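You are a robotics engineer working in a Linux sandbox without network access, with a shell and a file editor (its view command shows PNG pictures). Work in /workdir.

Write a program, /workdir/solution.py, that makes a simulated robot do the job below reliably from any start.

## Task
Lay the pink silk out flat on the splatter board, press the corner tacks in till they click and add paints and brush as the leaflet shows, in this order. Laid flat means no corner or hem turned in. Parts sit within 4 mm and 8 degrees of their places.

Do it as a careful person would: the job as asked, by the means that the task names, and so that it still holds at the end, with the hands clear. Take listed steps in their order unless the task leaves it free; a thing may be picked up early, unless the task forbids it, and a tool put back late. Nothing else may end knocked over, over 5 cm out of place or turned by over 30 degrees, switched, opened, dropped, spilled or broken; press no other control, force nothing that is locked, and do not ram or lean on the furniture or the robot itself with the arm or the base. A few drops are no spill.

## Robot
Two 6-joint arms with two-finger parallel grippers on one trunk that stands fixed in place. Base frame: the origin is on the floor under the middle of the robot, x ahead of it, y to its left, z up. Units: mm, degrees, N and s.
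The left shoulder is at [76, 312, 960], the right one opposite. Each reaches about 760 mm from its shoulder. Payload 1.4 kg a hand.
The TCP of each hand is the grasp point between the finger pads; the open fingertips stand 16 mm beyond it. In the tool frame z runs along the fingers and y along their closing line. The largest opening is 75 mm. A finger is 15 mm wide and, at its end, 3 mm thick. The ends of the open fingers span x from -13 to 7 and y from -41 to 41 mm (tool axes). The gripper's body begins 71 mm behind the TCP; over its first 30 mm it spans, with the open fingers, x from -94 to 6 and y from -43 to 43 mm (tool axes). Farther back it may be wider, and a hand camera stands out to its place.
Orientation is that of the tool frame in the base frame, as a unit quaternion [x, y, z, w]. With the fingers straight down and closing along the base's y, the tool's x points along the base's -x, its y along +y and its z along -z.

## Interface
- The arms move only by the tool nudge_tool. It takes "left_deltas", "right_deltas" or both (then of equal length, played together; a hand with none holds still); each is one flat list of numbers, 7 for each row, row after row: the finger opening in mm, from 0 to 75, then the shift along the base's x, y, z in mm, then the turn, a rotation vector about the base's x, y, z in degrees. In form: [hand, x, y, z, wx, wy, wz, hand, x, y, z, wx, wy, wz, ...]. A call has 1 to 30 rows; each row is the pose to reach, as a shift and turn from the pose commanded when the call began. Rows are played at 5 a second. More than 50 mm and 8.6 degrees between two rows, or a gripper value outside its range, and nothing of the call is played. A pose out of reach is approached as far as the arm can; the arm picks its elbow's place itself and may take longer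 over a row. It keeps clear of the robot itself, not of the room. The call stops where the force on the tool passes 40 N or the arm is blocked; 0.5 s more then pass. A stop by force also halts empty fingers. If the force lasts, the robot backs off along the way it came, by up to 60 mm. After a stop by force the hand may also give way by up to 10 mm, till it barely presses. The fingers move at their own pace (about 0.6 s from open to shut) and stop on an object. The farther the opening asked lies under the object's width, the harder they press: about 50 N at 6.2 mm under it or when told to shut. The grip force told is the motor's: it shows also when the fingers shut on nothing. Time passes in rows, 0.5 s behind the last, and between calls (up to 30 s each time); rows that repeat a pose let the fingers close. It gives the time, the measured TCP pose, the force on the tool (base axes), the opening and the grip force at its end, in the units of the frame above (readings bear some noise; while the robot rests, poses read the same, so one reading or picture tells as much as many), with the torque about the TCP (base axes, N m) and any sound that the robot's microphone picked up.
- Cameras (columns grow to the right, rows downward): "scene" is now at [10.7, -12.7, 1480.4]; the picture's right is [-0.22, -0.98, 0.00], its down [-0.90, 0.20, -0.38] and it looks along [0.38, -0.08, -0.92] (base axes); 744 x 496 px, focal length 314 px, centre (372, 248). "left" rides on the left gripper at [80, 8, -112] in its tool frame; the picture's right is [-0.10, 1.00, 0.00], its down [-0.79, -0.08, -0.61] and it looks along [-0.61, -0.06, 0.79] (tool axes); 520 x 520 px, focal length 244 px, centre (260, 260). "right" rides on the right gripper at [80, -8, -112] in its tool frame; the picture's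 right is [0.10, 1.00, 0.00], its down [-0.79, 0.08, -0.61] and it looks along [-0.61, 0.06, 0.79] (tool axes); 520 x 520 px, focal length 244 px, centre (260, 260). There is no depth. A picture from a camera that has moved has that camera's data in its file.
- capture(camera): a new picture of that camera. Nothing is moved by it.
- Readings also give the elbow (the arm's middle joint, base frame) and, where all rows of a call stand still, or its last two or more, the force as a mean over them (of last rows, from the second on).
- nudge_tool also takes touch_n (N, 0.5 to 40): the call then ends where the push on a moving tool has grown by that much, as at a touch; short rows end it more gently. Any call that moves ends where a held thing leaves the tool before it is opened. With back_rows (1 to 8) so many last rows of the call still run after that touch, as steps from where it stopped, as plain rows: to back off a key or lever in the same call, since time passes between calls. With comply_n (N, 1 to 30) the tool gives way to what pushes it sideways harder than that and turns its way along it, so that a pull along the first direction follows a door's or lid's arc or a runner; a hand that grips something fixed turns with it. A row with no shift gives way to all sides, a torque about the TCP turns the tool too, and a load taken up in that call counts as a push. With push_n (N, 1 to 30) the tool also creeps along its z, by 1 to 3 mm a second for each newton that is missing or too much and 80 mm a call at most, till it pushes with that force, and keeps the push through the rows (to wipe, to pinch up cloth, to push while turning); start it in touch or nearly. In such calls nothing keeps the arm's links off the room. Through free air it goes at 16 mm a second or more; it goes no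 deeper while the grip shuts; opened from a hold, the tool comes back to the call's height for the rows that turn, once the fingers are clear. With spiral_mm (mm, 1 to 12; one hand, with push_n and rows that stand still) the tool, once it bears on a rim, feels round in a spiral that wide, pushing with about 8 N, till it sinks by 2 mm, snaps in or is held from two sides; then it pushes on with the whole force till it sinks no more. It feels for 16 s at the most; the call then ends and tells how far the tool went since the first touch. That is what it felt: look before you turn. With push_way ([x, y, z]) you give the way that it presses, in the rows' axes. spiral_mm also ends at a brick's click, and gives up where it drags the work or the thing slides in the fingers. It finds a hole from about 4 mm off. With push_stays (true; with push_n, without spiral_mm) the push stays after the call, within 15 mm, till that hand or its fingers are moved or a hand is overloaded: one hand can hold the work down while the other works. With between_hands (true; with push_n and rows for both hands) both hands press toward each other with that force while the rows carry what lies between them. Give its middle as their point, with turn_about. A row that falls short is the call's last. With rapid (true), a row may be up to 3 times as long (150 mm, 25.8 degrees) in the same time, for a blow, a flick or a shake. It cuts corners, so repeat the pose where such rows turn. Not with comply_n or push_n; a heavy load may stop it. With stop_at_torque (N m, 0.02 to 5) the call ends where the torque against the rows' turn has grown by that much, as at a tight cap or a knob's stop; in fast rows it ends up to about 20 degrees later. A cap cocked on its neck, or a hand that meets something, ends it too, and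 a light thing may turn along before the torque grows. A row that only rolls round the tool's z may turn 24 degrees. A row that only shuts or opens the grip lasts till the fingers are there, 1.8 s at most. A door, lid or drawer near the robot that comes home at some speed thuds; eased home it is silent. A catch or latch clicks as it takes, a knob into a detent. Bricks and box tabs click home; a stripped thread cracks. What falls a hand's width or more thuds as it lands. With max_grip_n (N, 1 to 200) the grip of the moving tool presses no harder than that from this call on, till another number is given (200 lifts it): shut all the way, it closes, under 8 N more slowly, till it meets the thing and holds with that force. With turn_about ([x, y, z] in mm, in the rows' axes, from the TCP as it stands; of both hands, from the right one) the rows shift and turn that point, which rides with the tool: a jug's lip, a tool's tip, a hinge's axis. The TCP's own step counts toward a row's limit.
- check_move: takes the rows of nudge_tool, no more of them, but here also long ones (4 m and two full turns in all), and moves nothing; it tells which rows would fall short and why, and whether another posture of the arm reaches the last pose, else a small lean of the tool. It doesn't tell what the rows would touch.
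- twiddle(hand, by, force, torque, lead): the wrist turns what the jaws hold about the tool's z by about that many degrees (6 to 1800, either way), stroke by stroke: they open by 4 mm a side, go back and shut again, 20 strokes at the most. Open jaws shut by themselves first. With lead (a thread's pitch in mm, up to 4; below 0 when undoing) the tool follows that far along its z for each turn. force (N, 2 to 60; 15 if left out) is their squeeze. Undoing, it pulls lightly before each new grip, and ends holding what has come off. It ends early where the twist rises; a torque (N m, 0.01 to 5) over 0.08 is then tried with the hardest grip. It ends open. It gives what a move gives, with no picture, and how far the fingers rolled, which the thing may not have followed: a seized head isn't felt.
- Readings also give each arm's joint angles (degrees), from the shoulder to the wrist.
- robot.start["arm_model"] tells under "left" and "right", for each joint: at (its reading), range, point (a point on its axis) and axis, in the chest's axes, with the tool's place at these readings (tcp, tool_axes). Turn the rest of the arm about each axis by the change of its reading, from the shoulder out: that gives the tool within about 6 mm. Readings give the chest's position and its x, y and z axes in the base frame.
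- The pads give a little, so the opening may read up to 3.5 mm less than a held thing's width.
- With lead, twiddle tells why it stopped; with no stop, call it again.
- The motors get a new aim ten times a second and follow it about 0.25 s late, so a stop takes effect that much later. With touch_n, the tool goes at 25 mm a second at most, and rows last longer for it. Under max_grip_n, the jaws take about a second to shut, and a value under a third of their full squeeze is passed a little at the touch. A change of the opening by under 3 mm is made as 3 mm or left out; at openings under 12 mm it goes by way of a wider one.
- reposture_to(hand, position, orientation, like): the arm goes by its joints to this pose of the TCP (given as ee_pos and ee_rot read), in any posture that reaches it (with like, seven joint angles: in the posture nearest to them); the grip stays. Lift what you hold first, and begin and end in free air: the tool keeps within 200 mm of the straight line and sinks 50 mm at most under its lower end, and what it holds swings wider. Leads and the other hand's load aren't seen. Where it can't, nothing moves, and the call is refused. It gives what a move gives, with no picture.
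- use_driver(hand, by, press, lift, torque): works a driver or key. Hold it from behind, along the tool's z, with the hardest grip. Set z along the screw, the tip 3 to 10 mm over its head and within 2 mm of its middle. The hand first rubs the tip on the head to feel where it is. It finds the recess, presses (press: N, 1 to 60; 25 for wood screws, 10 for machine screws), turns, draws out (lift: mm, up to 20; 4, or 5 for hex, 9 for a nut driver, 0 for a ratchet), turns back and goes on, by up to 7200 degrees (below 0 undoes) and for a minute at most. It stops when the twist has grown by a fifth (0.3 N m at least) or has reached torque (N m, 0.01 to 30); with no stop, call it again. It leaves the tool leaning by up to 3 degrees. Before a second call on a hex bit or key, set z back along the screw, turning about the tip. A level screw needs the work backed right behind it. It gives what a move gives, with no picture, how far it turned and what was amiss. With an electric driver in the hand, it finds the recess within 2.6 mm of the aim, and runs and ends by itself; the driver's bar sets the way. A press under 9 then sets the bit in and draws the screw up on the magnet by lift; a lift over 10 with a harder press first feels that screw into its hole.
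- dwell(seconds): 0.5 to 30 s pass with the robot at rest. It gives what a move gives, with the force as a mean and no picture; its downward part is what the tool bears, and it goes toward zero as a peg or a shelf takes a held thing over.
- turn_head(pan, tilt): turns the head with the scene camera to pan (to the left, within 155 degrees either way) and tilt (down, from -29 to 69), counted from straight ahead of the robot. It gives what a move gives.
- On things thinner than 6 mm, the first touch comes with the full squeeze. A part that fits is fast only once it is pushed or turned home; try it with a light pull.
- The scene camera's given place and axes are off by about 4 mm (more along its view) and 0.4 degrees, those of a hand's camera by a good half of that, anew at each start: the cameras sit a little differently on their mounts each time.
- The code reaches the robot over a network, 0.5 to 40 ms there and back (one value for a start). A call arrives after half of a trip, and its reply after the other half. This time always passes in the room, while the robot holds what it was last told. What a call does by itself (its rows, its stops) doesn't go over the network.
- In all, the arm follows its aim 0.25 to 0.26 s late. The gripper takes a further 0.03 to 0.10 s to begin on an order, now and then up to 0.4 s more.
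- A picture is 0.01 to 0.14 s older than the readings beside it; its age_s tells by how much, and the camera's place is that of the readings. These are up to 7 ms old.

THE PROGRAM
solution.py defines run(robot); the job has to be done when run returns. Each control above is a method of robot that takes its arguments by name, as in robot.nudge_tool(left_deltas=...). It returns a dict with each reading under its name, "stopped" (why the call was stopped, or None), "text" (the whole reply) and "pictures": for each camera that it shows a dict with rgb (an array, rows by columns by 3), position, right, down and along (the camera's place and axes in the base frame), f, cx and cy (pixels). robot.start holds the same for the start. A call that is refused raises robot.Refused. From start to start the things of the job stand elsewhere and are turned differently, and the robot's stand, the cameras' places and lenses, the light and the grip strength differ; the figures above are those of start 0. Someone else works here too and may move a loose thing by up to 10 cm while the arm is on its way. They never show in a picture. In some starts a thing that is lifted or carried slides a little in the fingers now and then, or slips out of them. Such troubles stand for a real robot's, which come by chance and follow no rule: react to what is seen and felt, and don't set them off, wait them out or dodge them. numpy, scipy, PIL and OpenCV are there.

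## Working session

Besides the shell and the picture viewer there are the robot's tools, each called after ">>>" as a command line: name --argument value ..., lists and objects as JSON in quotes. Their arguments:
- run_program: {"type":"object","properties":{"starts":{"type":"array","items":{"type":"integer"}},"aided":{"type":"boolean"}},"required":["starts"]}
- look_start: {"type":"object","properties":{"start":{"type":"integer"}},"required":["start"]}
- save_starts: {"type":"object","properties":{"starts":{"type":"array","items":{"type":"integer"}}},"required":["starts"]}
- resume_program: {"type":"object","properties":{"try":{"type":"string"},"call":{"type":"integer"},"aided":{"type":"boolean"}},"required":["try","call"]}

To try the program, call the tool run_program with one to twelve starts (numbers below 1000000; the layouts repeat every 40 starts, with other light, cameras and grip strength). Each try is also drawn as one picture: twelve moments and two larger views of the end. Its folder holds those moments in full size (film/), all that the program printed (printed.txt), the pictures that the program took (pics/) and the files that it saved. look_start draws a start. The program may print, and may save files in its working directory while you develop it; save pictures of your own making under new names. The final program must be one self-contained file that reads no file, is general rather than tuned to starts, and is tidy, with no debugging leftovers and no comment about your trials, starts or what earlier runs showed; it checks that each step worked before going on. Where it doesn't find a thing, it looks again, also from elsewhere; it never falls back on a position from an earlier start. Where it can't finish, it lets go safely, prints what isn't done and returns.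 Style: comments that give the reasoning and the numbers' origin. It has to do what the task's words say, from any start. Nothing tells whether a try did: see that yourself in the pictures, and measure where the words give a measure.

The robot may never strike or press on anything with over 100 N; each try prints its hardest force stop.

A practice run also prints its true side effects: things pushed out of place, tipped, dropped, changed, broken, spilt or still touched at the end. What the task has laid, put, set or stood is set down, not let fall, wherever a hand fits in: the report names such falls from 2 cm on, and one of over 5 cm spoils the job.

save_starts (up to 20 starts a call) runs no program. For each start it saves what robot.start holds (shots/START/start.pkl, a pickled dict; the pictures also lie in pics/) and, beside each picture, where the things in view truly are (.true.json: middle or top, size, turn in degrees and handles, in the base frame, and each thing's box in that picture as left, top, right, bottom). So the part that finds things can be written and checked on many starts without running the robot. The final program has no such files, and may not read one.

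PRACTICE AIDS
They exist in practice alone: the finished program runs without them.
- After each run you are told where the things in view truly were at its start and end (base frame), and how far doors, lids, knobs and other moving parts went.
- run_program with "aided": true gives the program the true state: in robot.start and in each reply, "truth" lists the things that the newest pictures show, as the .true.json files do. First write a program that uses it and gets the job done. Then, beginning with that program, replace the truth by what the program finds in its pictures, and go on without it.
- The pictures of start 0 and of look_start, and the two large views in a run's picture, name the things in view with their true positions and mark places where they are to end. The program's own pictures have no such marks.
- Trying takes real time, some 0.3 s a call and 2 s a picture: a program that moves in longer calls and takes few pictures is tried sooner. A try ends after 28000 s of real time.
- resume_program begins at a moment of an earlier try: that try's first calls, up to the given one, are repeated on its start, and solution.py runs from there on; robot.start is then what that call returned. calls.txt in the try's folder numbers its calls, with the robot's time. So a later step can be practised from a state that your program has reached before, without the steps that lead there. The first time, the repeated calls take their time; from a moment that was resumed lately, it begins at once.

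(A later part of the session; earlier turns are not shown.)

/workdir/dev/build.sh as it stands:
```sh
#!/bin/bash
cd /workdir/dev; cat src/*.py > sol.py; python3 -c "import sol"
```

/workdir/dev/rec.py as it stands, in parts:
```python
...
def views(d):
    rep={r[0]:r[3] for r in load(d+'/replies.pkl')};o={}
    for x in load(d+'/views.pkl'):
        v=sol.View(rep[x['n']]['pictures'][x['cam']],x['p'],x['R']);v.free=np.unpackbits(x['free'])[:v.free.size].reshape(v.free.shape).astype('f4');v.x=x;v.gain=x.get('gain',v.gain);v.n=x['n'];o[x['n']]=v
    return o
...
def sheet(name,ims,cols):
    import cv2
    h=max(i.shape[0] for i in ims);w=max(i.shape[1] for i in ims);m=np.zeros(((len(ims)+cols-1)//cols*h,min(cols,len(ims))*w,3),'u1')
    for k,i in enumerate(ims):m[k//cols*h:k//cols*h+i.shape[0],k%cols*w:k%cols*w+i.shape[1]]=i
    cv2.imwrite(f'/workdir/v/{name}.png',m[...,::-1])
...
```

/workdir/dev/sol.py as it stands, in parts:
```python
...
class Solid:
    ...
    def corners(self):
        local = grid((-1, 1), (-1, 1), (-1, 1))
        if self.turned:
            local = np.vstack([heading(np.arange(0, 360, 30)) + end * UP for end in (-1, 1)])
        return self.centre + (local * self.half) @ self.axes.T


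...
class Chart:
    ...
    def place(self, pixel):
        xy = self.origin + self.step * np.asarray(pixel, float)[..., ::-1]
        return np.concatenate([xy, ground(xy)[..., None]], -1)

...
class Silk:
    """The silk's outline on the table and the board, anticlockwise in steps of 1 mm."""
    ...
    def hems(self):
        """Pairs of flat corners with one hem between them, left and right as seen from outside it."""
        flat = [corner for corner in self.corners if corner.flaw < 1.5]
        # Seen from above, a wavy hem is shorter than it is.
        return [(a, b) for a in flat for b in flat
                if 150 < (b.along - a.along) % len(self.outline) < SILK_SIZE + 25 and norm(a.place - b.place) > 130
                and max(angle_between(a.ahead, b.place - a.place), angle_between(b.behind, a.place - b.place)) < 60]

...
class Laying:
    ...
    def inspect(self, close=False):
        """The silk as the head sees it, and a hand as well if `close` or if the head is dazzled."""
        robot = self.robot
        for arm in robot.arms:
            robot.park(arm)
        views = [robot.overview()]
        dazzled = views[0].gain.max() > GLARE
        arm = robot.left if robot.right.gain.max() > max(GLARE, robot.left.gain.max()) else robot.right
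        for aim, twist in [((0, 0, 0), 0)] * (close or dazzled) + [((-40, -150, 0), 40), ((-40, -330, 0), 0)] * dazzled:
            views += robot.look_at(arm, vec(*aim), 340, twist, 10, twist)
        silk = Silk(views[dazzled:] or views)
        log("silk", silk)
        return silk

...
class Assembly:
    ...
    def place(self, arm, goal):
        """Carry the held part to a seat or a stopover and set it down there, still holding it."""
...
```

>>> run_program --starts '[5,25,26,45,65,77,87,105,107,125,145,146]' --aided true

```text
start 5: the program ran to its end; ended at 57 s after 33 calls; force stops 0; side effects: none; picture: runs/018_start5/film.png
truly, at the start (base frame, mm): pink silk middle [413.0, -491.0, 757.0], its own corners [[439.0, -429.0, 740.0], [452.0, -558.0, 740.0], [343.0, -590.0, 740.0], [347.0, -378.0, 742.0]], 43% lying open; splatter board top [450.0, -190.0, 760.0], turned -90.0 degrees; red paint pot middle [539.0, 105.0, 760.0], turned 68.0 degrees; blue paint pot middle [542.0, 183.0, 760.0], turned -172.0 degrees; black paint pot middle [587.0, 301.0, 760.0], turned 81.0 degrees; yellow paint pot middle [479.0, 143.0, 760.0], turned -12.0 degrees; white splatter brush middle [457.0, 226.0, 754.0], turned -90.0 degrees; silk tack middle [284.0, 133.0, 756.0], turned -101.0 degrees; silk tack middle [475.0, 63.0, 757.0], turned 150.0 degrees; silk tack middle [316.0, 264.0, 759.0], turned 102.0 degrees; silk tack middle [473.0, 310.0, 759.0], turned 11.0 degrees; tack block middle [355.0, 130.0, 749.0], turned -86.0 degrees; brush rest middle [451.0, 227.0, 747.0], turned -90.0 degrees
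truly, at the end (base frame, mm): pink silk middle [413.0, -491.0, 757.0], its own corners [[439.0, -429.0, 740.0], [452.0, -558.0, 740.0], [343.0, -590.0, 740.0], [347.0, -378.0, 742.0]], 43% lying open; splatter board top [450.0, -190.0, 760.0], turned -90.0 degrees; red paint pot middle [539.0, 105.0, 760.0], turned 68.0 degrees; blue paint pot middle [542.0, 183.0, 760.0], turned -172.0 degrees; black paint pot middle [587.0, 301.0, 760.0], turned 81.0 degrees; yellow paint pot middle [479.0, 143.0, 760.0], turned -12.0 degrees; white splatter brush middle [457.0, 226.0, 754.0], turned -90.0 degrees; silk tack middle [284.0, 133.0, 756.0], turned -101.0 degrees; silk tack middle [475.0, 63.0, 757.0], turned 150.0 degrees; silk tack middle [316.0, 264.0, 759.0], turned 102.0 degrees; silk tack middle [473.0, 310.0, 759.0], turned 11.0 degrees; brush rest middle [451.0, 227.0, 747.0], turned -90.0 degrees

start 25: the program ran to its end; ended at 59 s after 32 calls; force stops 0; side effects: none; picture: runs/018_start25/film.png
truly, at the start (base frame, mm): pink silk middle [463.0, -291.0, 757.0], its own corners [[489.0, -229.0, 740.0], [502.0, -358.0, 740.0], [393.0, -390.0, 740.0], [397.0, -178.0, 742.0]], 43% lying open; splatter board top [500.0, 10.0, 760.0], turned -90.0 degrees; red paint pot middle [663.0, 401.0, 760.0], turned -70.0 degrees; blue paint pot middle [404.0, 519.0, 760.0], turned -36.0 degrees; black paint pot middle [324.0, 490.0, 760.0], turned 162.0 degrees; yellow paint pot middle [643.0, 284.0, 760.0], turned 1.0 degrees; white splatter brush middle [459.0, 461.0, 754.0], turned -92.0 degrees; silk tack middle [566.0, 285.0, 756.0], turned 162.0 degrees; silk tack middle [373.0, 263.0, 757.0], turned -149.0 degrees; silk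 tack middle [364.0, 337.0, 764.0], turned 96.0 degrees; silk tack middle [508.0, 354.0, 759.0], turned -129.0 degrees; tack block middle [389.0, 368.0, 749.0], turned -84.0 degrees; brush rest middle [453.0, 462.0, 747.0], turned -92.0 degrees
truly, at the end (base frame, mm): pink silk middle [463.0, -291.0, 757.0], its own corners [[489.0, -229.0, 740.0], [502.0, -358.0, 740.0], [393.0, -390.0, 740.0], [397.0, -178.0, 742.0]], 43% lying open; splatter board top [500.0, 10.0, 760.0], turned -90.0 degrees; red paint pot middle [663.0, 401.0, 760.0], turned -70.0 degrees; blue paint pot middle [404.0, 519.0, 760.0], turned -36.0 degrees; black paint pot middle [324.0, 490.0, 760.0], turned 162.0 degrees; yellow paint pot middle [643.0, 284.0, 760.0], turned 1.0 degrees; white splatter brush middle [459.0, 461.0, 754.0], turned -92.0 degrees; silk tack middle [566.0, 285.0, 756.0], turned 162.0 degrees; silk tack middle [373.0, 263.0, 757.0], turned -149.0 degrees; silk tack middle [364.0, 337.0, 764.0], turned 96.0 degrees; silk tack middle [508.0, 354.0, 759.0], turned -129.0 degrees; tack block middle [389.0, 368.0, 749.0], turned -84.0 degrees; brush rest middle [453.0, 462.0, 747.0], turned -92.0 degrees

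start 26: the program ran to its end; ended at 57 s after 32 calls; force stops 0; side effects: none; picture: runs/018_start26/film.png
truly, at the start (base frame, mm): pink silk middle [313.0, -341.0, 757.0], its own corners [[339.0, -279.0, 740.0], [352.0, -408.0, 740.0], [243.0, -440.0, 740.0], [247.0, -228.0, 742.0]], 43% lying open; splatter board top [350.0, -40.0, 760.0], turned -90.0 degrees; red paint pot middle [189.0, 439.0, 760.0], turned 29.0 degrees; blue paint pot middle [319.0, 478.0, 760.0], turned -10.0 degrees; black paint pot middle [431.0, 237.0, 760.0], turned -10.0 degrees; yellow paint pot middle [396.0, 334.0, 760.0], turned -78.0 degrees; white splatter brush middle [355.0, 411.0, 754.0], turned -105.0 degrees; silk tack middle [364.0, 269.0, 759.0], turned 125.0 degrees; silk tack middle [549.0, 394.0, 759.0], turned 90.0 degrees; silk tack middle [207.0, 269.0, 764.0], turned 91.0 degrees; silk tack middle [502.0, 275.0, 759.0], turned 114.0 degrees; tack block middle [234.0, 298.0, 749.0], turned -89.0 degrees; brush rest middle [350.0, 414.0, 747.0], turned -105.0 degrees; splatter board leaflet middle [676.0, 86.0, 873.0], turned -101.0 degrees
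truly, at the end (base frame, mm): pink silk middle [313.0, -341.0, 757.0], its own corners [[339.0, -279.0, 740.0], [352.0, -408.0, 740.0], [243.0, -440.0, 740.0], [247.0, -228.0, 742.0]], 43% lying open; splatter board top [350.0, -40.0, 760.0], turned -90.0 degrees; red paint pot middle [189.0, 439.0, 760.0], turned 29.0 degrees; blue paint pot middle [319.0, 478.0, 760.0], turned -10.0 degrees; black paint pot middle [431.0, 237.0, 760.0], turned -10.0 degrees; yellow paint pot middle [396.0, 334.0, 760.0], turned -78.0 degrees; white splatter brush middle [355.0, 411.0, 754.0], turned -105.0 degrees; silk tack middle [364.0, 269.0, 759.0], turned 125.0 degrees; silk tack middle [549.0, 394.0, 759.0], turned 90.0 degrees; silk tack middle [207.0, 269.0, 764.0], turned 91.0 degrees; silk tack middle [502.0, 275.0, 759.0], turned 114.0 degrees; brush rest middle [350.0, 414.0, 747.0], turned -105.0 degrees; tack block middle [234.0, 298.0, 749.0], turned -89.0 degrees

start 45: the program ran to its end; ended at 57 s after 33 calls; force stops 0; side effects: none; picture: runs/018_start45/film.png
truly, at the start (base frame, mm): pink silk middle [413.0, -491.0, 757.0], its own corners [[439.0, -429.0, 740.0], [452.0, -559.0, 740.0], [343.0, -591.0, 740.0], [347.0, -378.0, 742.0]], 43% lying open; splatter board top [450.0, -190.0, 760.0], turned -90.0 degrees; red paint pot middle [539.0, 105.0, 760.0], turned 68.0 degrees; blue paint pot middle [542.0, 183.0, 760.0], turned -172.0 degrees; black paint pot middle [587.0, 301.0, 760.0], turned 81.0 degrees; yellow paint pot middle [479.0, 143.0, 760.0], turned -12.0 degrees; white splatter brush middle [457.0, 226.0, 754.0], turned -90.0 degrees; silk tack middle [284.0, 133.0, 756.0], turned -101.0 degrees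; silk tack middle [475.0, 63.0, 757.0], turned 150.0 degrees; silk tack middle [316.0, 263.0, 759.0], turned 102.0 degrees; silk tack middle [473.0, 310.0, 759.0], turned 11.0 degrees; brush rest middle [451.0, 227.0, 747.0], turned -90.0 degrees; tack block middle [355.0, 129.0, 749.0], turned -86.0 degrees
truly, at the end (base frame, mm): pink silk middle [413.0, -491.0, 757.0], its own corners [[439.0, -429.0, 740.0], [452.0, -559.0, 740.0], [343.0, -591.0, 740.0], [347.0, -378.0, 742.0]], 43% lying open; splatter board top [450.0, -190.0, 760.0], turned -90.0 degrees; red paint pot middle [539.0, 105.0, 760.0], turned 68.0 degrees; blue paint pot middle [542.0, 183.0, 760.0], turned -172.0 degrees; black paint pot middle [587.0, 301.0, 760.0], turned 81.0 degrees; yellow paint pot middle [479.0, 143.0, 760.0], turned -12.0 degrees; white splatter brush middle [457.0, 226.0, 754.0], turned -90.0 degrees; silk tack middle [284.0, 133.0, 756.0], turned -101.0 degrees; silk tack middle [475.0, 63.0, 757.0], turned 150.0 degrees; silk tack middle [316.0, 263.0, 759.0], turned 102.0 degrees; silk tack middle [473.0, 310.0, 759.0], turned 11.0 degrees; brush rest middle [451.0, 227.0, 747.0], turned -90.0 degrees

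start 65: the program ran to its end; ended at 58 s after 32 calls; force stops 0; side effects: none; picture: runs/018_start65/film.png
truly, at the start (base frame, mm): pink silk middle [463.0, -291.0, 757.0], its own corners [[489.0, -229.0, 740.0], [502.0, -359.0, 740.0], [393.0, -391.0, 740.0], [397.0, -178.0, 742.0]], 43% lying open; splatter board top [500.0, 10.0, 760.0], turned -90.0 degrees; red paint pot middle [663.0, 401.0, 760.0], turned -70.0 degrees; blue paint pot middle [404.0, 519.0, 760.0], turned -36.0 degrees; black paint pot middle [324.0, 490.0, 760.0], turned 162.0 degrees; yellow paint pot middle [643.0, 284.0, 760.0], turned 1.0 degrees; white splatter brush middle [459.0, 461.0, 754.0], turned -92.0 degrees; silk tack middle [566.0, 285.0, 756.0], turned 162.0 degrees; silk tack middle [373.0, 263.0, 757.0], turned -149.0 degrees; silk tack middle [364.0, 337.0, 764.0], turned 96.0 degrees; silk tack middle [508.0, 354.0, 759.0], turned -129.0 degrees; tack block middle [389.0, 368.0, 749.0], turned -84.0 degrees; brush rest middle [453.0, 462.0, 747.0], turned -92.0 degrees
truly, at the end (base frame, mm): pink silk middle [463.0, -291.0, 757.0], its own corners [[489.0, -229.0, 740.0], [502.0, -359.0, 740.0], [393.0, -391.0, 740.0], [397.0, -178.0, 742.0]], 43% lying open; splatter board top [500.0, 10.0, 760.0], turned -90.0 degrees; red paint pot middle [663.0, 401.0, 760.0], turned -70.0 degrees; blue paint pot middle [404.0, 519.0, 760.0], turned -36.0 degrees; black paint pot middle [324.0, 490.0, 760.0], turned 162.0 degrees; yellow paint pot middle [643.0, 284.0, 760.0], turned 1.0 degrees; white splatter brush middle [459.0, 461.0, 754.0], turned -92.0 degrees; silk tack middle [566.0, 285.0, 756.0], turned 162.0 degrees; silk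 tack middle [373.0, 263.0, 757.0], turned -149.0 degrees; silk tack middle [364.0, 337.0, 764.0], turned 96.0 degrees; silk tack middle [508.0, 354.0, 759.0], turned -129.0 degrees; tack block middle [389.0, 368.0, 749.0], turned -84.0 degrees; brush rest middle [453.0, 462.0, 747.0], turned -92.0 degrees

start 77: the program ran to its end; ended at 56 s after 32 calls; force stops 0; side effects: none; picture: runs/018_start77/film.png
truly, at the start (base frame, mm): pink silk middle [313.0, -291.0, 757.0], its own corners [[339.0, -229.0, 740.0], [352.0, -359.0, 740.0], [243.0, -391.0, 740.0], [247.0, -178.0, 742.0]], 43% lying open; splatter board top [350.0, 10.0, 760.0], turned -90.0 degrees; red paint pot middle [239.0, 498.0, 760.0], turned 176.0 degrees; blue paint pot middle [584.0, 335.0, 760.0], turned -178.0 degrees; black paint pot middle [486.0, 407.0, 760.0], turned -133.0 degrees; yellow paint pot middle [437.0, 325.0, 760.0], turned -145.0 degrees; white splatter brush middle [425.0, 472.0, 754.0], turned -92.0 degrees; silk tack middle [358.0, 288.0, 756.0], turned -34.0 degrees; silk tack middle [461.0, 263.0, 757.0], turned -28.0 degrees; silk tack middle [371.0, 542.0, 759.0], turned 25.0 degrees; silk tack middle [178.0, 492.0, 759.0], turned 162.0 degrees; tack block middle [240.0, 355.0, 749.0], turned -90.0 degrees; brush rest middle [419.0, 472.0, 747.0], turned -92.0 degrees; splatter board leaflet middle [650.0, -72.0, 873.0], turned -88.0 degrees
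truly, at the end (base frame, mm): pink silk middle [313.0, -291.0, 757.0], its own corners [[339.0, -229.0, 740.0], [352.0, -359.0, 740.0], [243.0, -391.0, 740.0], [247.0, -178.0, 742.0]], 43% lying open; splatter board top [350.0, 10.0, 760.0], turned -90.0 degrees; red paint pot middle [239.0, 498.0, 760.0], turned 176.0 degrees; blue paint pot middle [584.0, 335.0, 760.0], turned -178.0 degrees; black paint pot middle [486.0, 407.0, 760.0], turned -133.0 degrees; yellow paint pot middle [437.0, 325.0, 760.0], turned -145.0 degrees; white splatter brush middle [425.0, 472.0, 754.0], turned -92.0 degrees; silk tack middle [358.0, 288.0, 756.0], turned -34.0 degrees; silk tack middle [461.0, 263.0, 757.0], turned -28.0 degrees; silk tack middle [371.0, 542.0, 759.0], turned 25.0 degrees; silk tack middle [178.0, 492.0, 759.0], turned 162.0 degrees; tack block middle [240.0, 355.0, 749.0], turned -90.0 degrees; brush rest middle [419.0, 472.0, 747.0], turned -92.0 degrees

start 87: the program ran to its end; ended at 58 s after 33 calls; force stops 0; side effects: none; picture: runs/018_start87/film.png
truly, at the start (base frame, mm): pink silk middle [413.0, -491.0, 757.0], its own corners [[439.0, -429.0, 740.0], [452.0, -558.0, 740.0], [343.0, -590.0, 740.0], [347.0, -378.0, 742.0]], 43% lying open; splatter board top [450.0, -190.0, 760.0], turned -90.0 degrees; red paint pot middle [521.0, 207.0, 760.0], turned -79.0 degrees; blue paint pot middle [492.0, 114.0, 760.0], turned 16.0 degrees; black paint pot middle [270.0, 57.0, 760.0], turned -13.0 degrees; yellow paint pot middle [615.0, 84.0, 760.0], turned 11.0 degrees; white splatter brush middle [422.0, 306.0, 754.0], turned -101.0 degrees; silk tack middle [355.0, 233.0, 756.0], turned -30.0 degrees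; silk tack middle [304.0, 296.0, 759.0], turned -80.0 degrees; silk tack middle [417.0, 93.0, 759.0], turned -153.0 degrees; silk tack middle [731.0, 152.0, 759.0], turned 58.0 degrees; tack block middle [340.0, 155.0, 749.0], turned -90.0 degrees; brush rest middle [416.0, 307.0, 747.0], turned -101.0 degrees
truly, at the end (base frame, mm): pink silk middle [413.0, -491.0, 757.0], its own corners [[439.0, -429.0, 740.0], [452.0, -558.0, 740.0], [343.0, -590.0, 740.0], [347.0, -378.0, 742.0]], 43% lying open; splatter board top [450.0, -190.0, 760.0], turned -90.0 degrees; red paint pot middle [521.0, 207.0, 760.0], turned -79.0 degrees; blue paint pot middle [492.0, 114.0, 760.0], turned 16.0 degrees; black paint pot middle [270.0, 57.0, 760.0], turned -13.0 degrees; yellow paint pot middle [615.0, 84.0, 760.0], turned 11.0 degrees; white splatter brush middle [422.0, 306.0, 754.0], turned -101.0 degrees; silk tack middle [355.0, 233.0, 756.0], turned -30.0 degrees; silk tack middle [304.0, 296.0, 759.0], turned -80.0 degrees; silk tack middle [417.0, 93.0, 759.0], turned -153.0 degrees; silk tack middle [731.0, 152.0, 759.0], turned 58.0 degrees; brush rest middle [416.0, 307.0, 747.0], turned -101.0 degrees; tack block middle [340.0, 155.0, 749.0], turned -90.0 degrees

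start 105: the program ran to its end; ended at 59 s after 32 calls; force stops 0; side effects: none; picture: runs/018_start105/film.png
truly, at the start (base frame, mm): pink silk middle [463.0, -291.0, 757.0], its own corners [[489.0, -229.0, 740.0], [502.0, -359.0, 740.0], [393.0, -391.0, 740.0], [397.0, -178.0, 742.0]], 43% lying open; splatter board top [500.0, 10.0, 760.0], turned -90.0 degrees; red paint pot middle [663.0, 401.0, 760.0], turned -70.0 degrees; blue paint pot middle [404.0, 519.0, 760.0], turned -36.0 degrees; black paint pot middle [324.0, 490.0, 760.0], turned 162.0 degrees; yellow paint pot middle [643.0, 284.0, 760.0], turned 1.0 degrees; white splatter brush middle [459.0, 461.0, 754.0], turned -92.0 degrees; silk tack middle [566.0, 285.0, 756.0], turned 162.0 degrees; silk tack middle [373.0, 263.0, 757.0], turned -149.0 degrees; silk tack middle [364.0, 337.0, 764.0], turned 96.0 degrees; silk tack middle [508.0, 354.0, 759.0], turned -129.0 degrees; tack block middle [389.0, 368.0, 749.0], turned -84.0 degrees; brush rest middle [453.0, 462.0, 747.0], turned -92.0 degrees
truly, at the end (base frame, mm): pink silk middle [463.0, -291.0, 757.0], its own corners [[489.0, -229.0, 740.0], [502.0, -359.0, 740.0], [393.0, -391.0, 740.0], [397.0, -178.0, 742.0]], 43% lying open; splatter board top [500.0, 10.0, 760.0], turned -90.0 degrees; red paint pot middle [663.0, 401.0, 760.0], turned -70.0 degrees; blue paint pot middle [404.0, 519.0, 760.0], turned -36.0 degrees; black paint pot middle [324.0, 490.0, 760.0], turned 162.0 degrees; yellow paint pot middle [643.0, 284.0, 760.0], turned 1.0 degrees; white splatter brush middle [459.0, 461.0, 754.0], turned -92.0 degrees; silk tack middle [566.0, 285.0, 756.0], turned 162.0 degrees; silk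 tack middle [373.0, 263.0, 757.0], turned -149.0 degrees; silk tack middle [364.0, 337.0, 764.0], turned 96.0 degrees; silk tack middle [508.0, 354.0, 759.0], turned -129.0 degrees; tack block middle [389.0, 368.0, 749.0], turned -84.0 degrees; brush rest middle [453.0, 462.0, 747.0], turned -92.0 degrees

start 107: the program ran to its end; ended at 58 s after 33 calls; force stops 0; side effects: none; picture: runs/018_start107/film.png
truly, at the start (base frame, mm): pink silk middle [363.0, -391.0, 757.0], its own corners [[389.0, -329.0, 740.0], [402.0, -458.0, 740.0], [293.0, -490.0, 740.0], [297.0, -278.0, 742.0]], 43% lying open; splatter board top [400.0, -90.0, 760.0], turned -90.0 degrees; red paint pot middle [254.0, 362.0, 760.0], turned -151.0 degrees; blue paint pot middle [466.0, 231.0, 760.0], turned 90.0 degrees; black paint pot middle [323.0, 424.0, 760.0], turned -172.0 degrees; yellow paint pot middle [495.0, 289.0, 760.0], turned 63.0 degrees; white splatter brush middle [384.0, 362.0, 754.0], turned -78.0 degrees; silk tack middle [482.0, 164.0, 757.0], turned -12.0 degrees; silk tack middle [395.0, 260.0, 759.0], turned -90.0 degrees; silk tack middle [360.0, 153.0, 766.0], turned -142.0 degrees; silk tack middle [562.0, 264.0, 759.0], turned -66.0 degrees; tack block middle [290.0, 255.0, 749.0], turned -90.0 degrees; brush rest middle [378.0, 361.0, 747.0], turned -78.0 degrees
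truly, at the end (base frame, mm): pink silk middle [363.0, -391.0, 757.0], its own corners [[389.0, -329.0, 740.0], [402.0, -458.0, 740.0], [293.0, -490.0, 740.0], [297.0, -278.0, 742.0]], 43% lying open; splatter board top [400.0, -90.0, 760.0], turned -90.0 degrees; red paint pot middle [254.0, 362.0, 760.0], turned -151.0 degrees; blue paint pot middle [466.0, 231.0, 760.0], turned 90.0 degrees; black paint pot middle [323.0, 424.0, 760.0], turned -172.0 degrees; yellow paint pot middle [495.0, 289.0, 760.0], turned 63.0 degrees; white splatter brush middle [384.0, 362.0, 754.0], turned -78.0 degrees; silk tack middle [482.0, 164.0, 757.0], turned -12.0 degrees; silk tack middle [395.0, 260.0, 759.0], turned -90.0 degrees; silk tack middle [360.0, 153.0, 766.0], turned -142.0 degrees; silk tack middle [562.0, 264.0, 759.0], turned -66.0 degrees; brush rest middle [378.0, 361.0, 747.0], turned -78.0 degrees; tack block middle [290.0, 255.0, 749.0], turned -90.0 degrees

start 125: the program ran to its end; ended at 57 s after 33 calls; force stops 0; side effects: none; picture: runs/018_start125/film.png
truly, at the start (base frame, mm): pink silk middle [413.0, -491.0, 757.0], its own corners [[439.0, -429.0, 740.0], [452.0, -558.0, 740.0], [343.0, -590.0, 740.0], [347.0, -378.0, 742.0]], 43% lying open; splatter board top [450.0, -190.0, 760.0], turned -90.0 degrees; red paint pot middle [539.0, 105.0, 760.0], turned 68.0 degrees; blue paint pot middle [542.0, 183.0, 760.0], turned -172.0 degrees; black paint pot middle [587.0, 301.0, 760.0], turned 81.0 degrees; yellow paint pot middle [479.0, 143.0, 760.0], turned -12.0 degrees; white splatter brush middle [457.0, 226.0, 754.0], turned -90.0 degrees; silk tack middle [284.0, 133.0, 756.0], turned -101.0 degrees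; silk tack middle [475.0, 63.0, 757.0], turned 150.0 degrees; silk tack middle [316.0, 264.0, 759.0], turned 102.0 degrees; silk tack middle [473.0, 310.0, 759.0], turned 11.0 degrees; brush rest middle [451.0, 227.0, 747.0], turned -90.0 degrees; tack block middle [355.0, 130.0, 749.0], turned -86.0 degrees
truly, at the end (base frame, mm): pink silk middle [413.0, -491.0, 757.0], its own corners [[439.0, -429.0, 740.0], [452.0, -558.0, 740.0], [343.0, -590.0, 740.0], [347.0, -378.0, 742.0]], 43% lying open; splatter board top [450.0, -190.0, 760.0], turned -90.0 degrees; red paint pot middle [539.0, 105.0, 760.0], turned 68.0 degrees; blue paint pot middle [542.0, 183.0, 760.0], turned -172.0 degrees; black paint pot middle [587.0, 301.0, 760.0], turned 81.0 degrees; yellow paint pot middle [479.0, 143.0, 760.0], turned -12.0 degrees; white splatter brush middle [457.0, 226.0, 754.0], turned -90.0 degrees; silk tack middle [284.0, 133.0, 756.0], turned -101.0 degrees; silk tack middle [475.0, 63.0, 757.0], turned 150.0 degrees; silk tack middle [316.0, 264.0, 759.0], turned 102.0 degrees; silk tack middle [473.0, 310.0, 759.0], turned 11.0 degrees; brush rest middle [451.0, 227.0, 747.0], turned -90.0 degrees

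start 145: the program ran to its end; ended at 58 s after 32 calls; force stops 0; side effects: none; picture: runs/018_start145/film.png
truly, at the start (base frame, mm): pink silk middle [463.0, -291.0, 757.0], its own corners [[489.0, -229.0, 740.0], [502.0, -358.0, 740.0], [393.0, -390.0, 740.0], [397.0, -178.0, 742.0]], 43% lying open; splatter board top [500.0, 10.0, 760.0], turned -90.0 degrees; red paint pot middle [663.0, 401.0, 760.0], turned -70.0 degrees; blue paint pot middle [404.0, 519.0, 760.0], turned -36.0 degrees; black paint pot middle [324.0, 490.0, 760.0], turned 162.0 degrees; yellow paint pot middle [643.0, 284.0, 760.0], turned 1.0 degrees; white splatter brush middle [459.0, 461.0, 754.0], turned -92.0 degrees; silk tack middle [566.0, 285.0, 756.0], turned 162.0 degrees; silk tack middle [373.0, 263.0, 757.0], turned -149.0 degrees; silk tack middle [364.0, 337.0, 764.0], turned 96.0 degrees; silk tack middle [508.0, 354.0, 759.0], turned -129.0 degrees; tack block middle [389.0, 368.0, 749.0], turned -84.0 degrees; brush rest middle [453.0, 462.0, 747.0], turned -92.0 degrees
truly, at the end (base frame, mm): pink silk middle [463.0, -291.0, 757.0], its own corners [[489.0, -229.0, 740.0], [502.0, -358.0, 740.0], [393.0, -390.0, 740.0], [397.0, -178.0, 742.0]], 43% lying open; splatter board top [500.0, 10.0, 760.0], turned -90.0 degrees; red paint pot middle [663.0, 401.0, 760.0], turned -70.0 degrees; blue paint pot middle [404.0, 519.0, 760.0], turned -36.0 degrees; black paint pot middle [324.0, 490.0, 760.0], turned 162.0 degrees; yellow paint pot middle [643.0, 284.0, 760.0], turned 1.0 degrees; white splatter brush middle [459.0, 461.0, 754.0], turned -92.0 degrees; silk tack middle [566.0, 285.0, 756.0], turned 162.0 degrees; silk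 tack middle [373.0, 263.0, 757.0], turned -149.0 degrees; silk tack middle [364.0, 337.0, 764.0], turned 96.0 degrees; silk tack middle [508.0, 354.0, 759.0], turned -129.0 degrees; tack block middle [389.0, 368.0, 749.0], turned -84.0 degrees; brush rest middle [453.0, 462.0, 747.0], turned -92.0 degrees

start 146: the program ran to its end; ended at 57 s after 32 calls; force stops 0; side effects: none; picture: runs/018_start146/film.png
truly, at the start (base frame, mm): pink silk middle [313.0, -341.0, 757.0], its own corners [[339.0, -279.0, 740.0], [352.0, -409.0, 740.0], [243.0, -441.0, 740.0], [247.0, -228.0, 742.0]], 43% lying open; splatter board top [350.0, -40.0, 760.0], turned -90.0 degrees; red paint pot middle [189.0, 439.0, 760.0], turned 29.0 degrees; blue paint pot middle [319.0, 478.0, 760.0], turned -10.0 degrees; black paint pot middle [431.0, 237.0, 760.0], turned -10.0 degrees; yellow paint pot middle [396.0, 334.0, 760.0], turned -78.0 degrees; white splatter brush middle [356.0, 411.0, 754.0], turned -105.0 degrees; silk tack middle [364.0, 268.0, 759.0], turned 125.0 degrees; silk tack middle [549.0, 393.0, 759.0], turned 90.0 degrees; silk tack middle [207.0, 269.0, 764.0], turned 91.0 degrees; silk tack middle [502.0, 275.0, 759.0], turned 114.0 degrees; tack block middle [235.0, 298.0, 749.0], turned -89.0 degrees; brush rest middle [350.0, 413.0, 747.0], turned -105.0 degrees; splatter board leaflet middle [676.0, 86.0, 873.0], turned -101.0 degrees
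truly, at the end (base frame, mm): pink silk middle [313.0, -341.0, 757.0], its own corners [[339.0, -279.0, 740.0], [352.0, -409.0, 740.0], [243.0, -441.0, 740.0], [247.0, -228.0, 742.0]], 43% lying open; splatter board top [350.0, -40.0, 760.0], turned -90.0 degrees; red paint pot middle [189.0, 439.0, 760.0], turned 29.0 degrees; blue paint pot middle [319.0, 478.0, 760.0], turned -10.0 degrees; black paint pot middle [431.0, 237.0, 760.0], turned -10.0 degrees; yellow paint pot middle [396.0, 334.0, 760.0], turned -78.0 degrees; white splatter brush middle [356.0, 411.0, 754.0], turned -105.0 degrees; silk tack middle [364.0, 268.0, 759.0], turned 125.0 degrees; silk tack middle [549.0, 393.0, 759.0], turned 90.0 degrees; silk tack middle [207.0, 269.0, 764.0], turned 91.0 degrees; silk tack middle [502.0, 275.0, 759.0], turned 114.0 degrees; brush rest middle [350.0, 413.0, 747.0], turned -105.0 degrees; tack block middle [235.0, 298.0, 749.0], turned -89.0 degrees
```

```bash
cd /workdir; dev/o 018_start5 200 8;  grep -h "silk" runs/018*/out.txt | cut -c1-110
```

```text
== 018_start5
[33 57s] Traceback (most recent call last):
 line 8, in run
 s=L.inspect();c,d=s.hems()[0]
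 line 1471, in inspect
 for aim, twist in [((0, 0, 0), 0)] * (close or dazzled) + [((-40, -150, 0), 40), ((-40, -330, 0), 0)] * dazzled:
TypeError: can't multiply sequence by non-int of type 'numpy.bool'
```

```bash
cd /workdir/dev; sed -i 's/dazzled = views\[0\].gain.max() > GLARE/dazzled = bool(views[0].gain.max() > GLARE)/' src/60_silk.py; ./build.sh; python3 - <<'E'
import rec,glob,t_silk
from sol import *
ims=[]
for d in sorted(glob.glob('/workdir/runs/018*')):
    V=rec.views(d);v=V[max(V)]
    try:s=Silk([v])
    except Trouble:s=None
    print(d[-3:],[round(float(V[n].gain.max()),2) for n in (max(V),9 if 9 in V else 10,max(V)-2)],s and [(c.place[:2].round().tolist(),round(c.flaw,1)) for c in s.corners[:2]],s and len(s.hems()))
E
```

```text
105 [1.0, 1.12, 1.35] [([-105.0, -398.0], np.float64(0.2)), ([-103.0, -189.0], np.float64(0.3))] 1
107 [0.96, 1.1, 1.11] [([-106.0, -398.0], np.float64(0.2)), ([-103.0, -188.0], np.float64(0.2))] 3
125 [0.89, 1.15, 1.21] [([-104.0, -393.0], np.float64(1.2)), ([60.0, -363.0], np.float64(1.4))] 1
145 [1.03, 0.79, 1.07] [([-105.0, -400.0], np.float64(0.1)), ([-103.0, -189.0], np.float64(0.2))] 1
146 [0.78, 0.95, 0.89] [([-106.0, -400.0], np.float64(0.1)), ([-104.0, -187.0], np.float64(0.3))] 1
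t25 [0.89, 1.19, 1.07] [([-105.0, -401.0], np.float64(0.1)), ([-104.0, -187.0], np.float64(0.3))] 1
t26 [0.95, 1.09, 0.99] [([-106.0, -399.0], np.float64(0.1)), ([-104.0, -188.0], np.float64(0.2))] 1
t45 [0.97, 1.01, 1.1] [([-106.0, -401.0], np.float64(0.2)), ([-104.0, -187.0], np.float64(0.2))] 2
rt5 [1.03, 1.03, 1.11] [([-105.0, -397.0], np.float64(0.1)), ([-104.0, -190.0], np.float64(0.4))] 1
t65 [0.94, 0.99, 1.32] [([-106.0, -397.0], np.float64(0.1)), ([-103.0, -191.0], np.float64(0.2))] 1
t77 [0.83, 0.99, 0.96] [([-106.0, -400.0], np.float64(0.2)), ([-105.0, -188.0], np.float64(0.6))] 1
t87 [0.86, 0.82, 1.08] [([-106.0, -401.0], np.float64(0.3)), ([-104.0, -187.0], np.float64(0.3))] 2
```

>>> run_program --starts '[5,145]' --aided true

```text
start 5: the program ran to its end; ended at 77 s after 44 calls; force stops 0; side effects: silk square is still touched; picture: runs/019_start5/film.png
truly, at the start (base frame, mm): pink silk middle [413.0, -491.0, 757.0], its own corners [[439.0, -429.0, 740.0], [452.0, -558.0, 740.0], [343.0, -590.0, 740.0], [347.0, -378.0, 742.0]], 43% lying open; splatter board top [450.0, -190.0, 760.0], turned -90.0 degrees; red paint pot middle [539.0, 105.0, 760.0], turned 68.0 degrees; blue paint pot middle [542.0, 183.0, 760.0], turned -172.0 degrees; black paint pot middle [587.0, 301.0, 760.0], turned 81.0 degrees; yellow paint pot middle [479.0, 143.0, 760.0], turned -12.0 degrees; white splatter brush middle [457.0, 226.0, 754.0], turned -90.0 degrees; silk tack middle [284.0, 133.0, 756.0], turned -101.0 degrees; silk tack middle [475.0, 63.0, 757.0], turned 150.0 degrees; silk tack middle [316.0, 264.0, 759.0], turned 102.0 degrees; silk tack middle [473.0, 310.0, 759.0], turned 11.0 degrees; tack block middle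 [355.0, 130.0, 749.0], turned -86.0 degrees; brush rest middle [451.0, 227.0, 747.0], turned -90.0 degrees
truly, at the end (base frame, mm): pink silk middle [509.0, -141.0, 774.0], its own corners [[567.0, -65.0, 760.0], [577.0, -211.0, 783.0], [420.0, -215.0, 760.0], [424.0, -56.0, 762.0]], 34% lying open; splatter board top [450.0, -190.0, 760.0], turned -90.0 degrees; red paint pot middle [539.0, 105.0, 760.0], turned 68.0 degrees; blue paint pot middle [542.0, 183.0, 760.0], turned -172.0 degrees; black paint pot middle [587.0, 301.0, 760.0], turned 81.0 degrees; yellow paint pot middle [479.0, 143.0, 760.0], turned -12.0 degrees; white splatter brush middle [457.0, 226.0, 754.0], turned -90.0 degrees; silk tack middle [284.0, 133.0, 756.0], turned -101.0 degrees; silk tack middle [475.0, 63.0, 757.0], turned 150.0 degrees; silk tack middle [316.0, 264.0, 759.0], turned 102.0 degrees; silk tack middle [473.0, 310.0, 759.0], turned 11.0 degrees; splatter board leaflet middle [813.0, -156.0, 873.0], turned -102.0 degrees; tack block middle [355.0, 130.0, 749.0], turned -86.0 degrees; brush rest middle [451.0, 227.0, 747.0], turned -90.0 degrees

start 145: the program ran to its end; ended at 73 s after 41 calls; force stops 0; side effects: silk square is still touched; picture: runs/019_start145/film.png
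truly, at the start (base frame, mm): pink silk middle [463.0, -291.0, 757.0], its own corners [[489.0, -229.0, 740.0], [502.0, -358.0, 740.0], [393.0, -390.0, 740.0], [397.0, -178.0, 742.0]], 43% lying open; splatter board top [500.0, 10.0, 760.0], turned -90.0 degrees; red paint pot middle [663.0, 401.0, 760.0], turned -70.0 degrees; blue paint pot middle [404.0, 519.0, 760.0], turned -36.0 degrees; black paint pot middle [324.0, 490.0, 760.0], turned 162.0 degrees; yellow paint pot middle [643.0, 284.0, 760.0], turned 1.0 degrees; white splatter brush middle [459.0, 461.0, 754.0], turned -92.0 degrees; silk tack middle [566.0, 285.0, 756.0], turned 162.0 degrees; silk tack middle [373.0, 263.0, 757.0], turned -149.0 degrees; silk tack middle [364.0, 337.0, 764.0], turned 96.0 degrees; silk tack middle [508.0, 354.0, 759.0], turned -129.0 degrees; tack block middle [389.0, 368.0, 749.0], turned -84.0 degrees; brush rest middle [453.0, 462.0, 747.0], turned -92.0 degrees
truly, at the end (base frame, mm): pink silk middle [447.0, -284.0, 781.0], its own corners [[516.0, -217.0, 740.0], [541.0, -376.0, 764.0], [328.0, -315.0, 740.0], [392.0, -191.0, 818.0]], 38% lying open; splatter board top [500.0, 10.0, 760.0], turned -90.0 degrees; red paint pot middle [663.0, 401.0, 760.0], turned -70.0 degrees; blue paint pot middle [404.0, 519.0, 760.0], turned -36.0 degrees; black paint pot middle [324.0, 490.0, 760.0], turned 162.0 degrees; yellow paint pot middle [643.0, 284.0, 760.0], turned 1.0 degrees; white splatter brush middle [459.0, 461.0, 754.0], turned -92.0 degrees; silk tack middle [566.0, 285.0, 756.0], turned 162.0 degrees; silk tack middle [373.0, 263.0, 757.0], turned -149.0 degrees; silk tack middle [364.0, 337.0, 764.0], turned 96.0 degrees; silk tack middle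 [508.0, 354.0, 759.0], turned -129.0 degrees; tack block middle [389.0, 368.0, 749.0], turned -84.0 degrees; brush rest middle [453.0, 462.0, 747.0], turned -92.0 degrees
```

```bash
cd /workdir; dev/o '019*' 200 14; cd dev; python3 - <<'E'
import rec,glob,t_silk,cv2
from sol import *
ims=[]
for d in sorted(glob.glob('/workdir/runs/018*')):
    V=rec.views(d);v=V[max(V)];s=Silk([v])
    if d[-3:] in('107','125','t45','t87'):ims.append(t_silk.pic([v],s,((-180,80),(-430,-130)),1,d[-3:]))
for d in('105','65','125','45'):
    V=rec.views('/workdir/runs/018_start'+d);v=V[max(V)-4];ims.append(cv2.resize(v.rgb[::-1,::-1],(260,260)));print(v.gain)
rec.sheet('a',ims,4)
E
```

```text
== 019_start145
[32 58s] silk (-105,-400 27 f0.1) (-103,-189 -121 f0.2) (61,-356 103 f2.2) (29,-378 45 f3.8) hems1 T[[-11 -239 -20] [2 -368 -20] [-107 -400 -20] [-103 -188 -18]] 0.43 top35
[38 65s] pressing [-0.8 -1.5 2.8] [-0.2 1.2 6.4]
[39 71s] widths [2.1]
[41 73s] go(*spot[:2],75,w);go(-50,140,75,w);show('mid');go(-45,120,55,w);go(-25,60,10,w)
 line 14, in go
 a.move(p,R,step=20)
 line 1089, in move
 if not self.follow(self.line(p, R, step)):
 line 1085, in follow
 raise Trouble(f"out of the {self.name} arm's reach")
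sol.Trouble: out of the right arm's reach

== 019_start5
[33 57s] silk (-105,-397 29 f0.1) (-104,-190 -117 f0.4) (57,-362 103 f1.9) (28,-381 44 f3.1) hems1 T[[-11 -239 -20] [2 -368 -20] [-107 -400 -20] [-103 -188 -18]] 0.43 top35
[37 67s] 2.6
[40 72s] mid T[[-12 121 78] [28 12 92] [-65 -31 0] [-80 110 12]] 0.26 top123
[44 77s] e "solution.py", line 23, in run
 a.grip(75);L.lift(a)
 line 1500, in lift
 arm.move(arm.pose()[0] + 35 * UP)
 line 1089, in move
 if not self.follow(self.line(p, R, step)):
 line 1085, in follow
 raise Trouble(f"out of the {self.name} arm's reach")
sol.Trouble: out of the right arm's reach

[0.9 1.  1. ]
[1.1 1.  1. ]
[1.1 1.  1. ]
[1.  0.9 1. ]
```

```bash
cd /workdir; wc -l dev/src/*.py; cat dev/build.sh; cat dev/ed.py; cat dev/o
```

```text
  195 dev/src/10_geometry.py
  273 dev/src/20_board.py
  239 dev/src/30_parts.py
   80 dev/src/35_silk_sight.py
  319 dev/src/40_arm.py
  251 dev/src/50_room.py
   82 dev/src/55_robot.py
  155 dev/src/60_silk.py
  193 dev/src/70_assembly.py
 1787 total
#!/bin/bash
cd /workdir/dev; cat src/*.py > sol.py; python3 -c "import sol"
"""tiny edit helpers: F('40').sub(a,b).between(a,b,new).save()"""
import glob
class F:
    def __init__(s,k):s.p=glob.glob(f'/workdir/dev/src/{k}*.py')[0];s.s=open(s.p).read()
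    def sub(s,a,b):
        assert a in s.s,('missing',a[:60]);s.s=s.s.replace(a,b);return s.save()
    def between(s,a,b,new):
        i=s.s.index(a);j=s.s.index(b,i) if b else len(s.s);s.s=s.s[:i]+new+s.s[j:];return s.save()
    def save(s):open(s.p,'w').write(s.s);return s
#!/bin/bash
# dev/o run-glob [width] [tail] : print logs compactly
for f in /workdir/runs/$1/out.txt; do echo "== $(basename $(dirname $f))"; grep -v '^ *File "/workdir/sol\|^ *[~^]\+$\|^Traceback' $f | sed -E 's/array\(//g; s/np.float64\(//g; s/([0-9]\.[0-9][0-9])[0-9]+/\1/g; s/ +/ /g; s/\[ /[/g; s/File "[^"]*", //' | tail -${3:-1000} | cut -c1-${2:-260}; done
```

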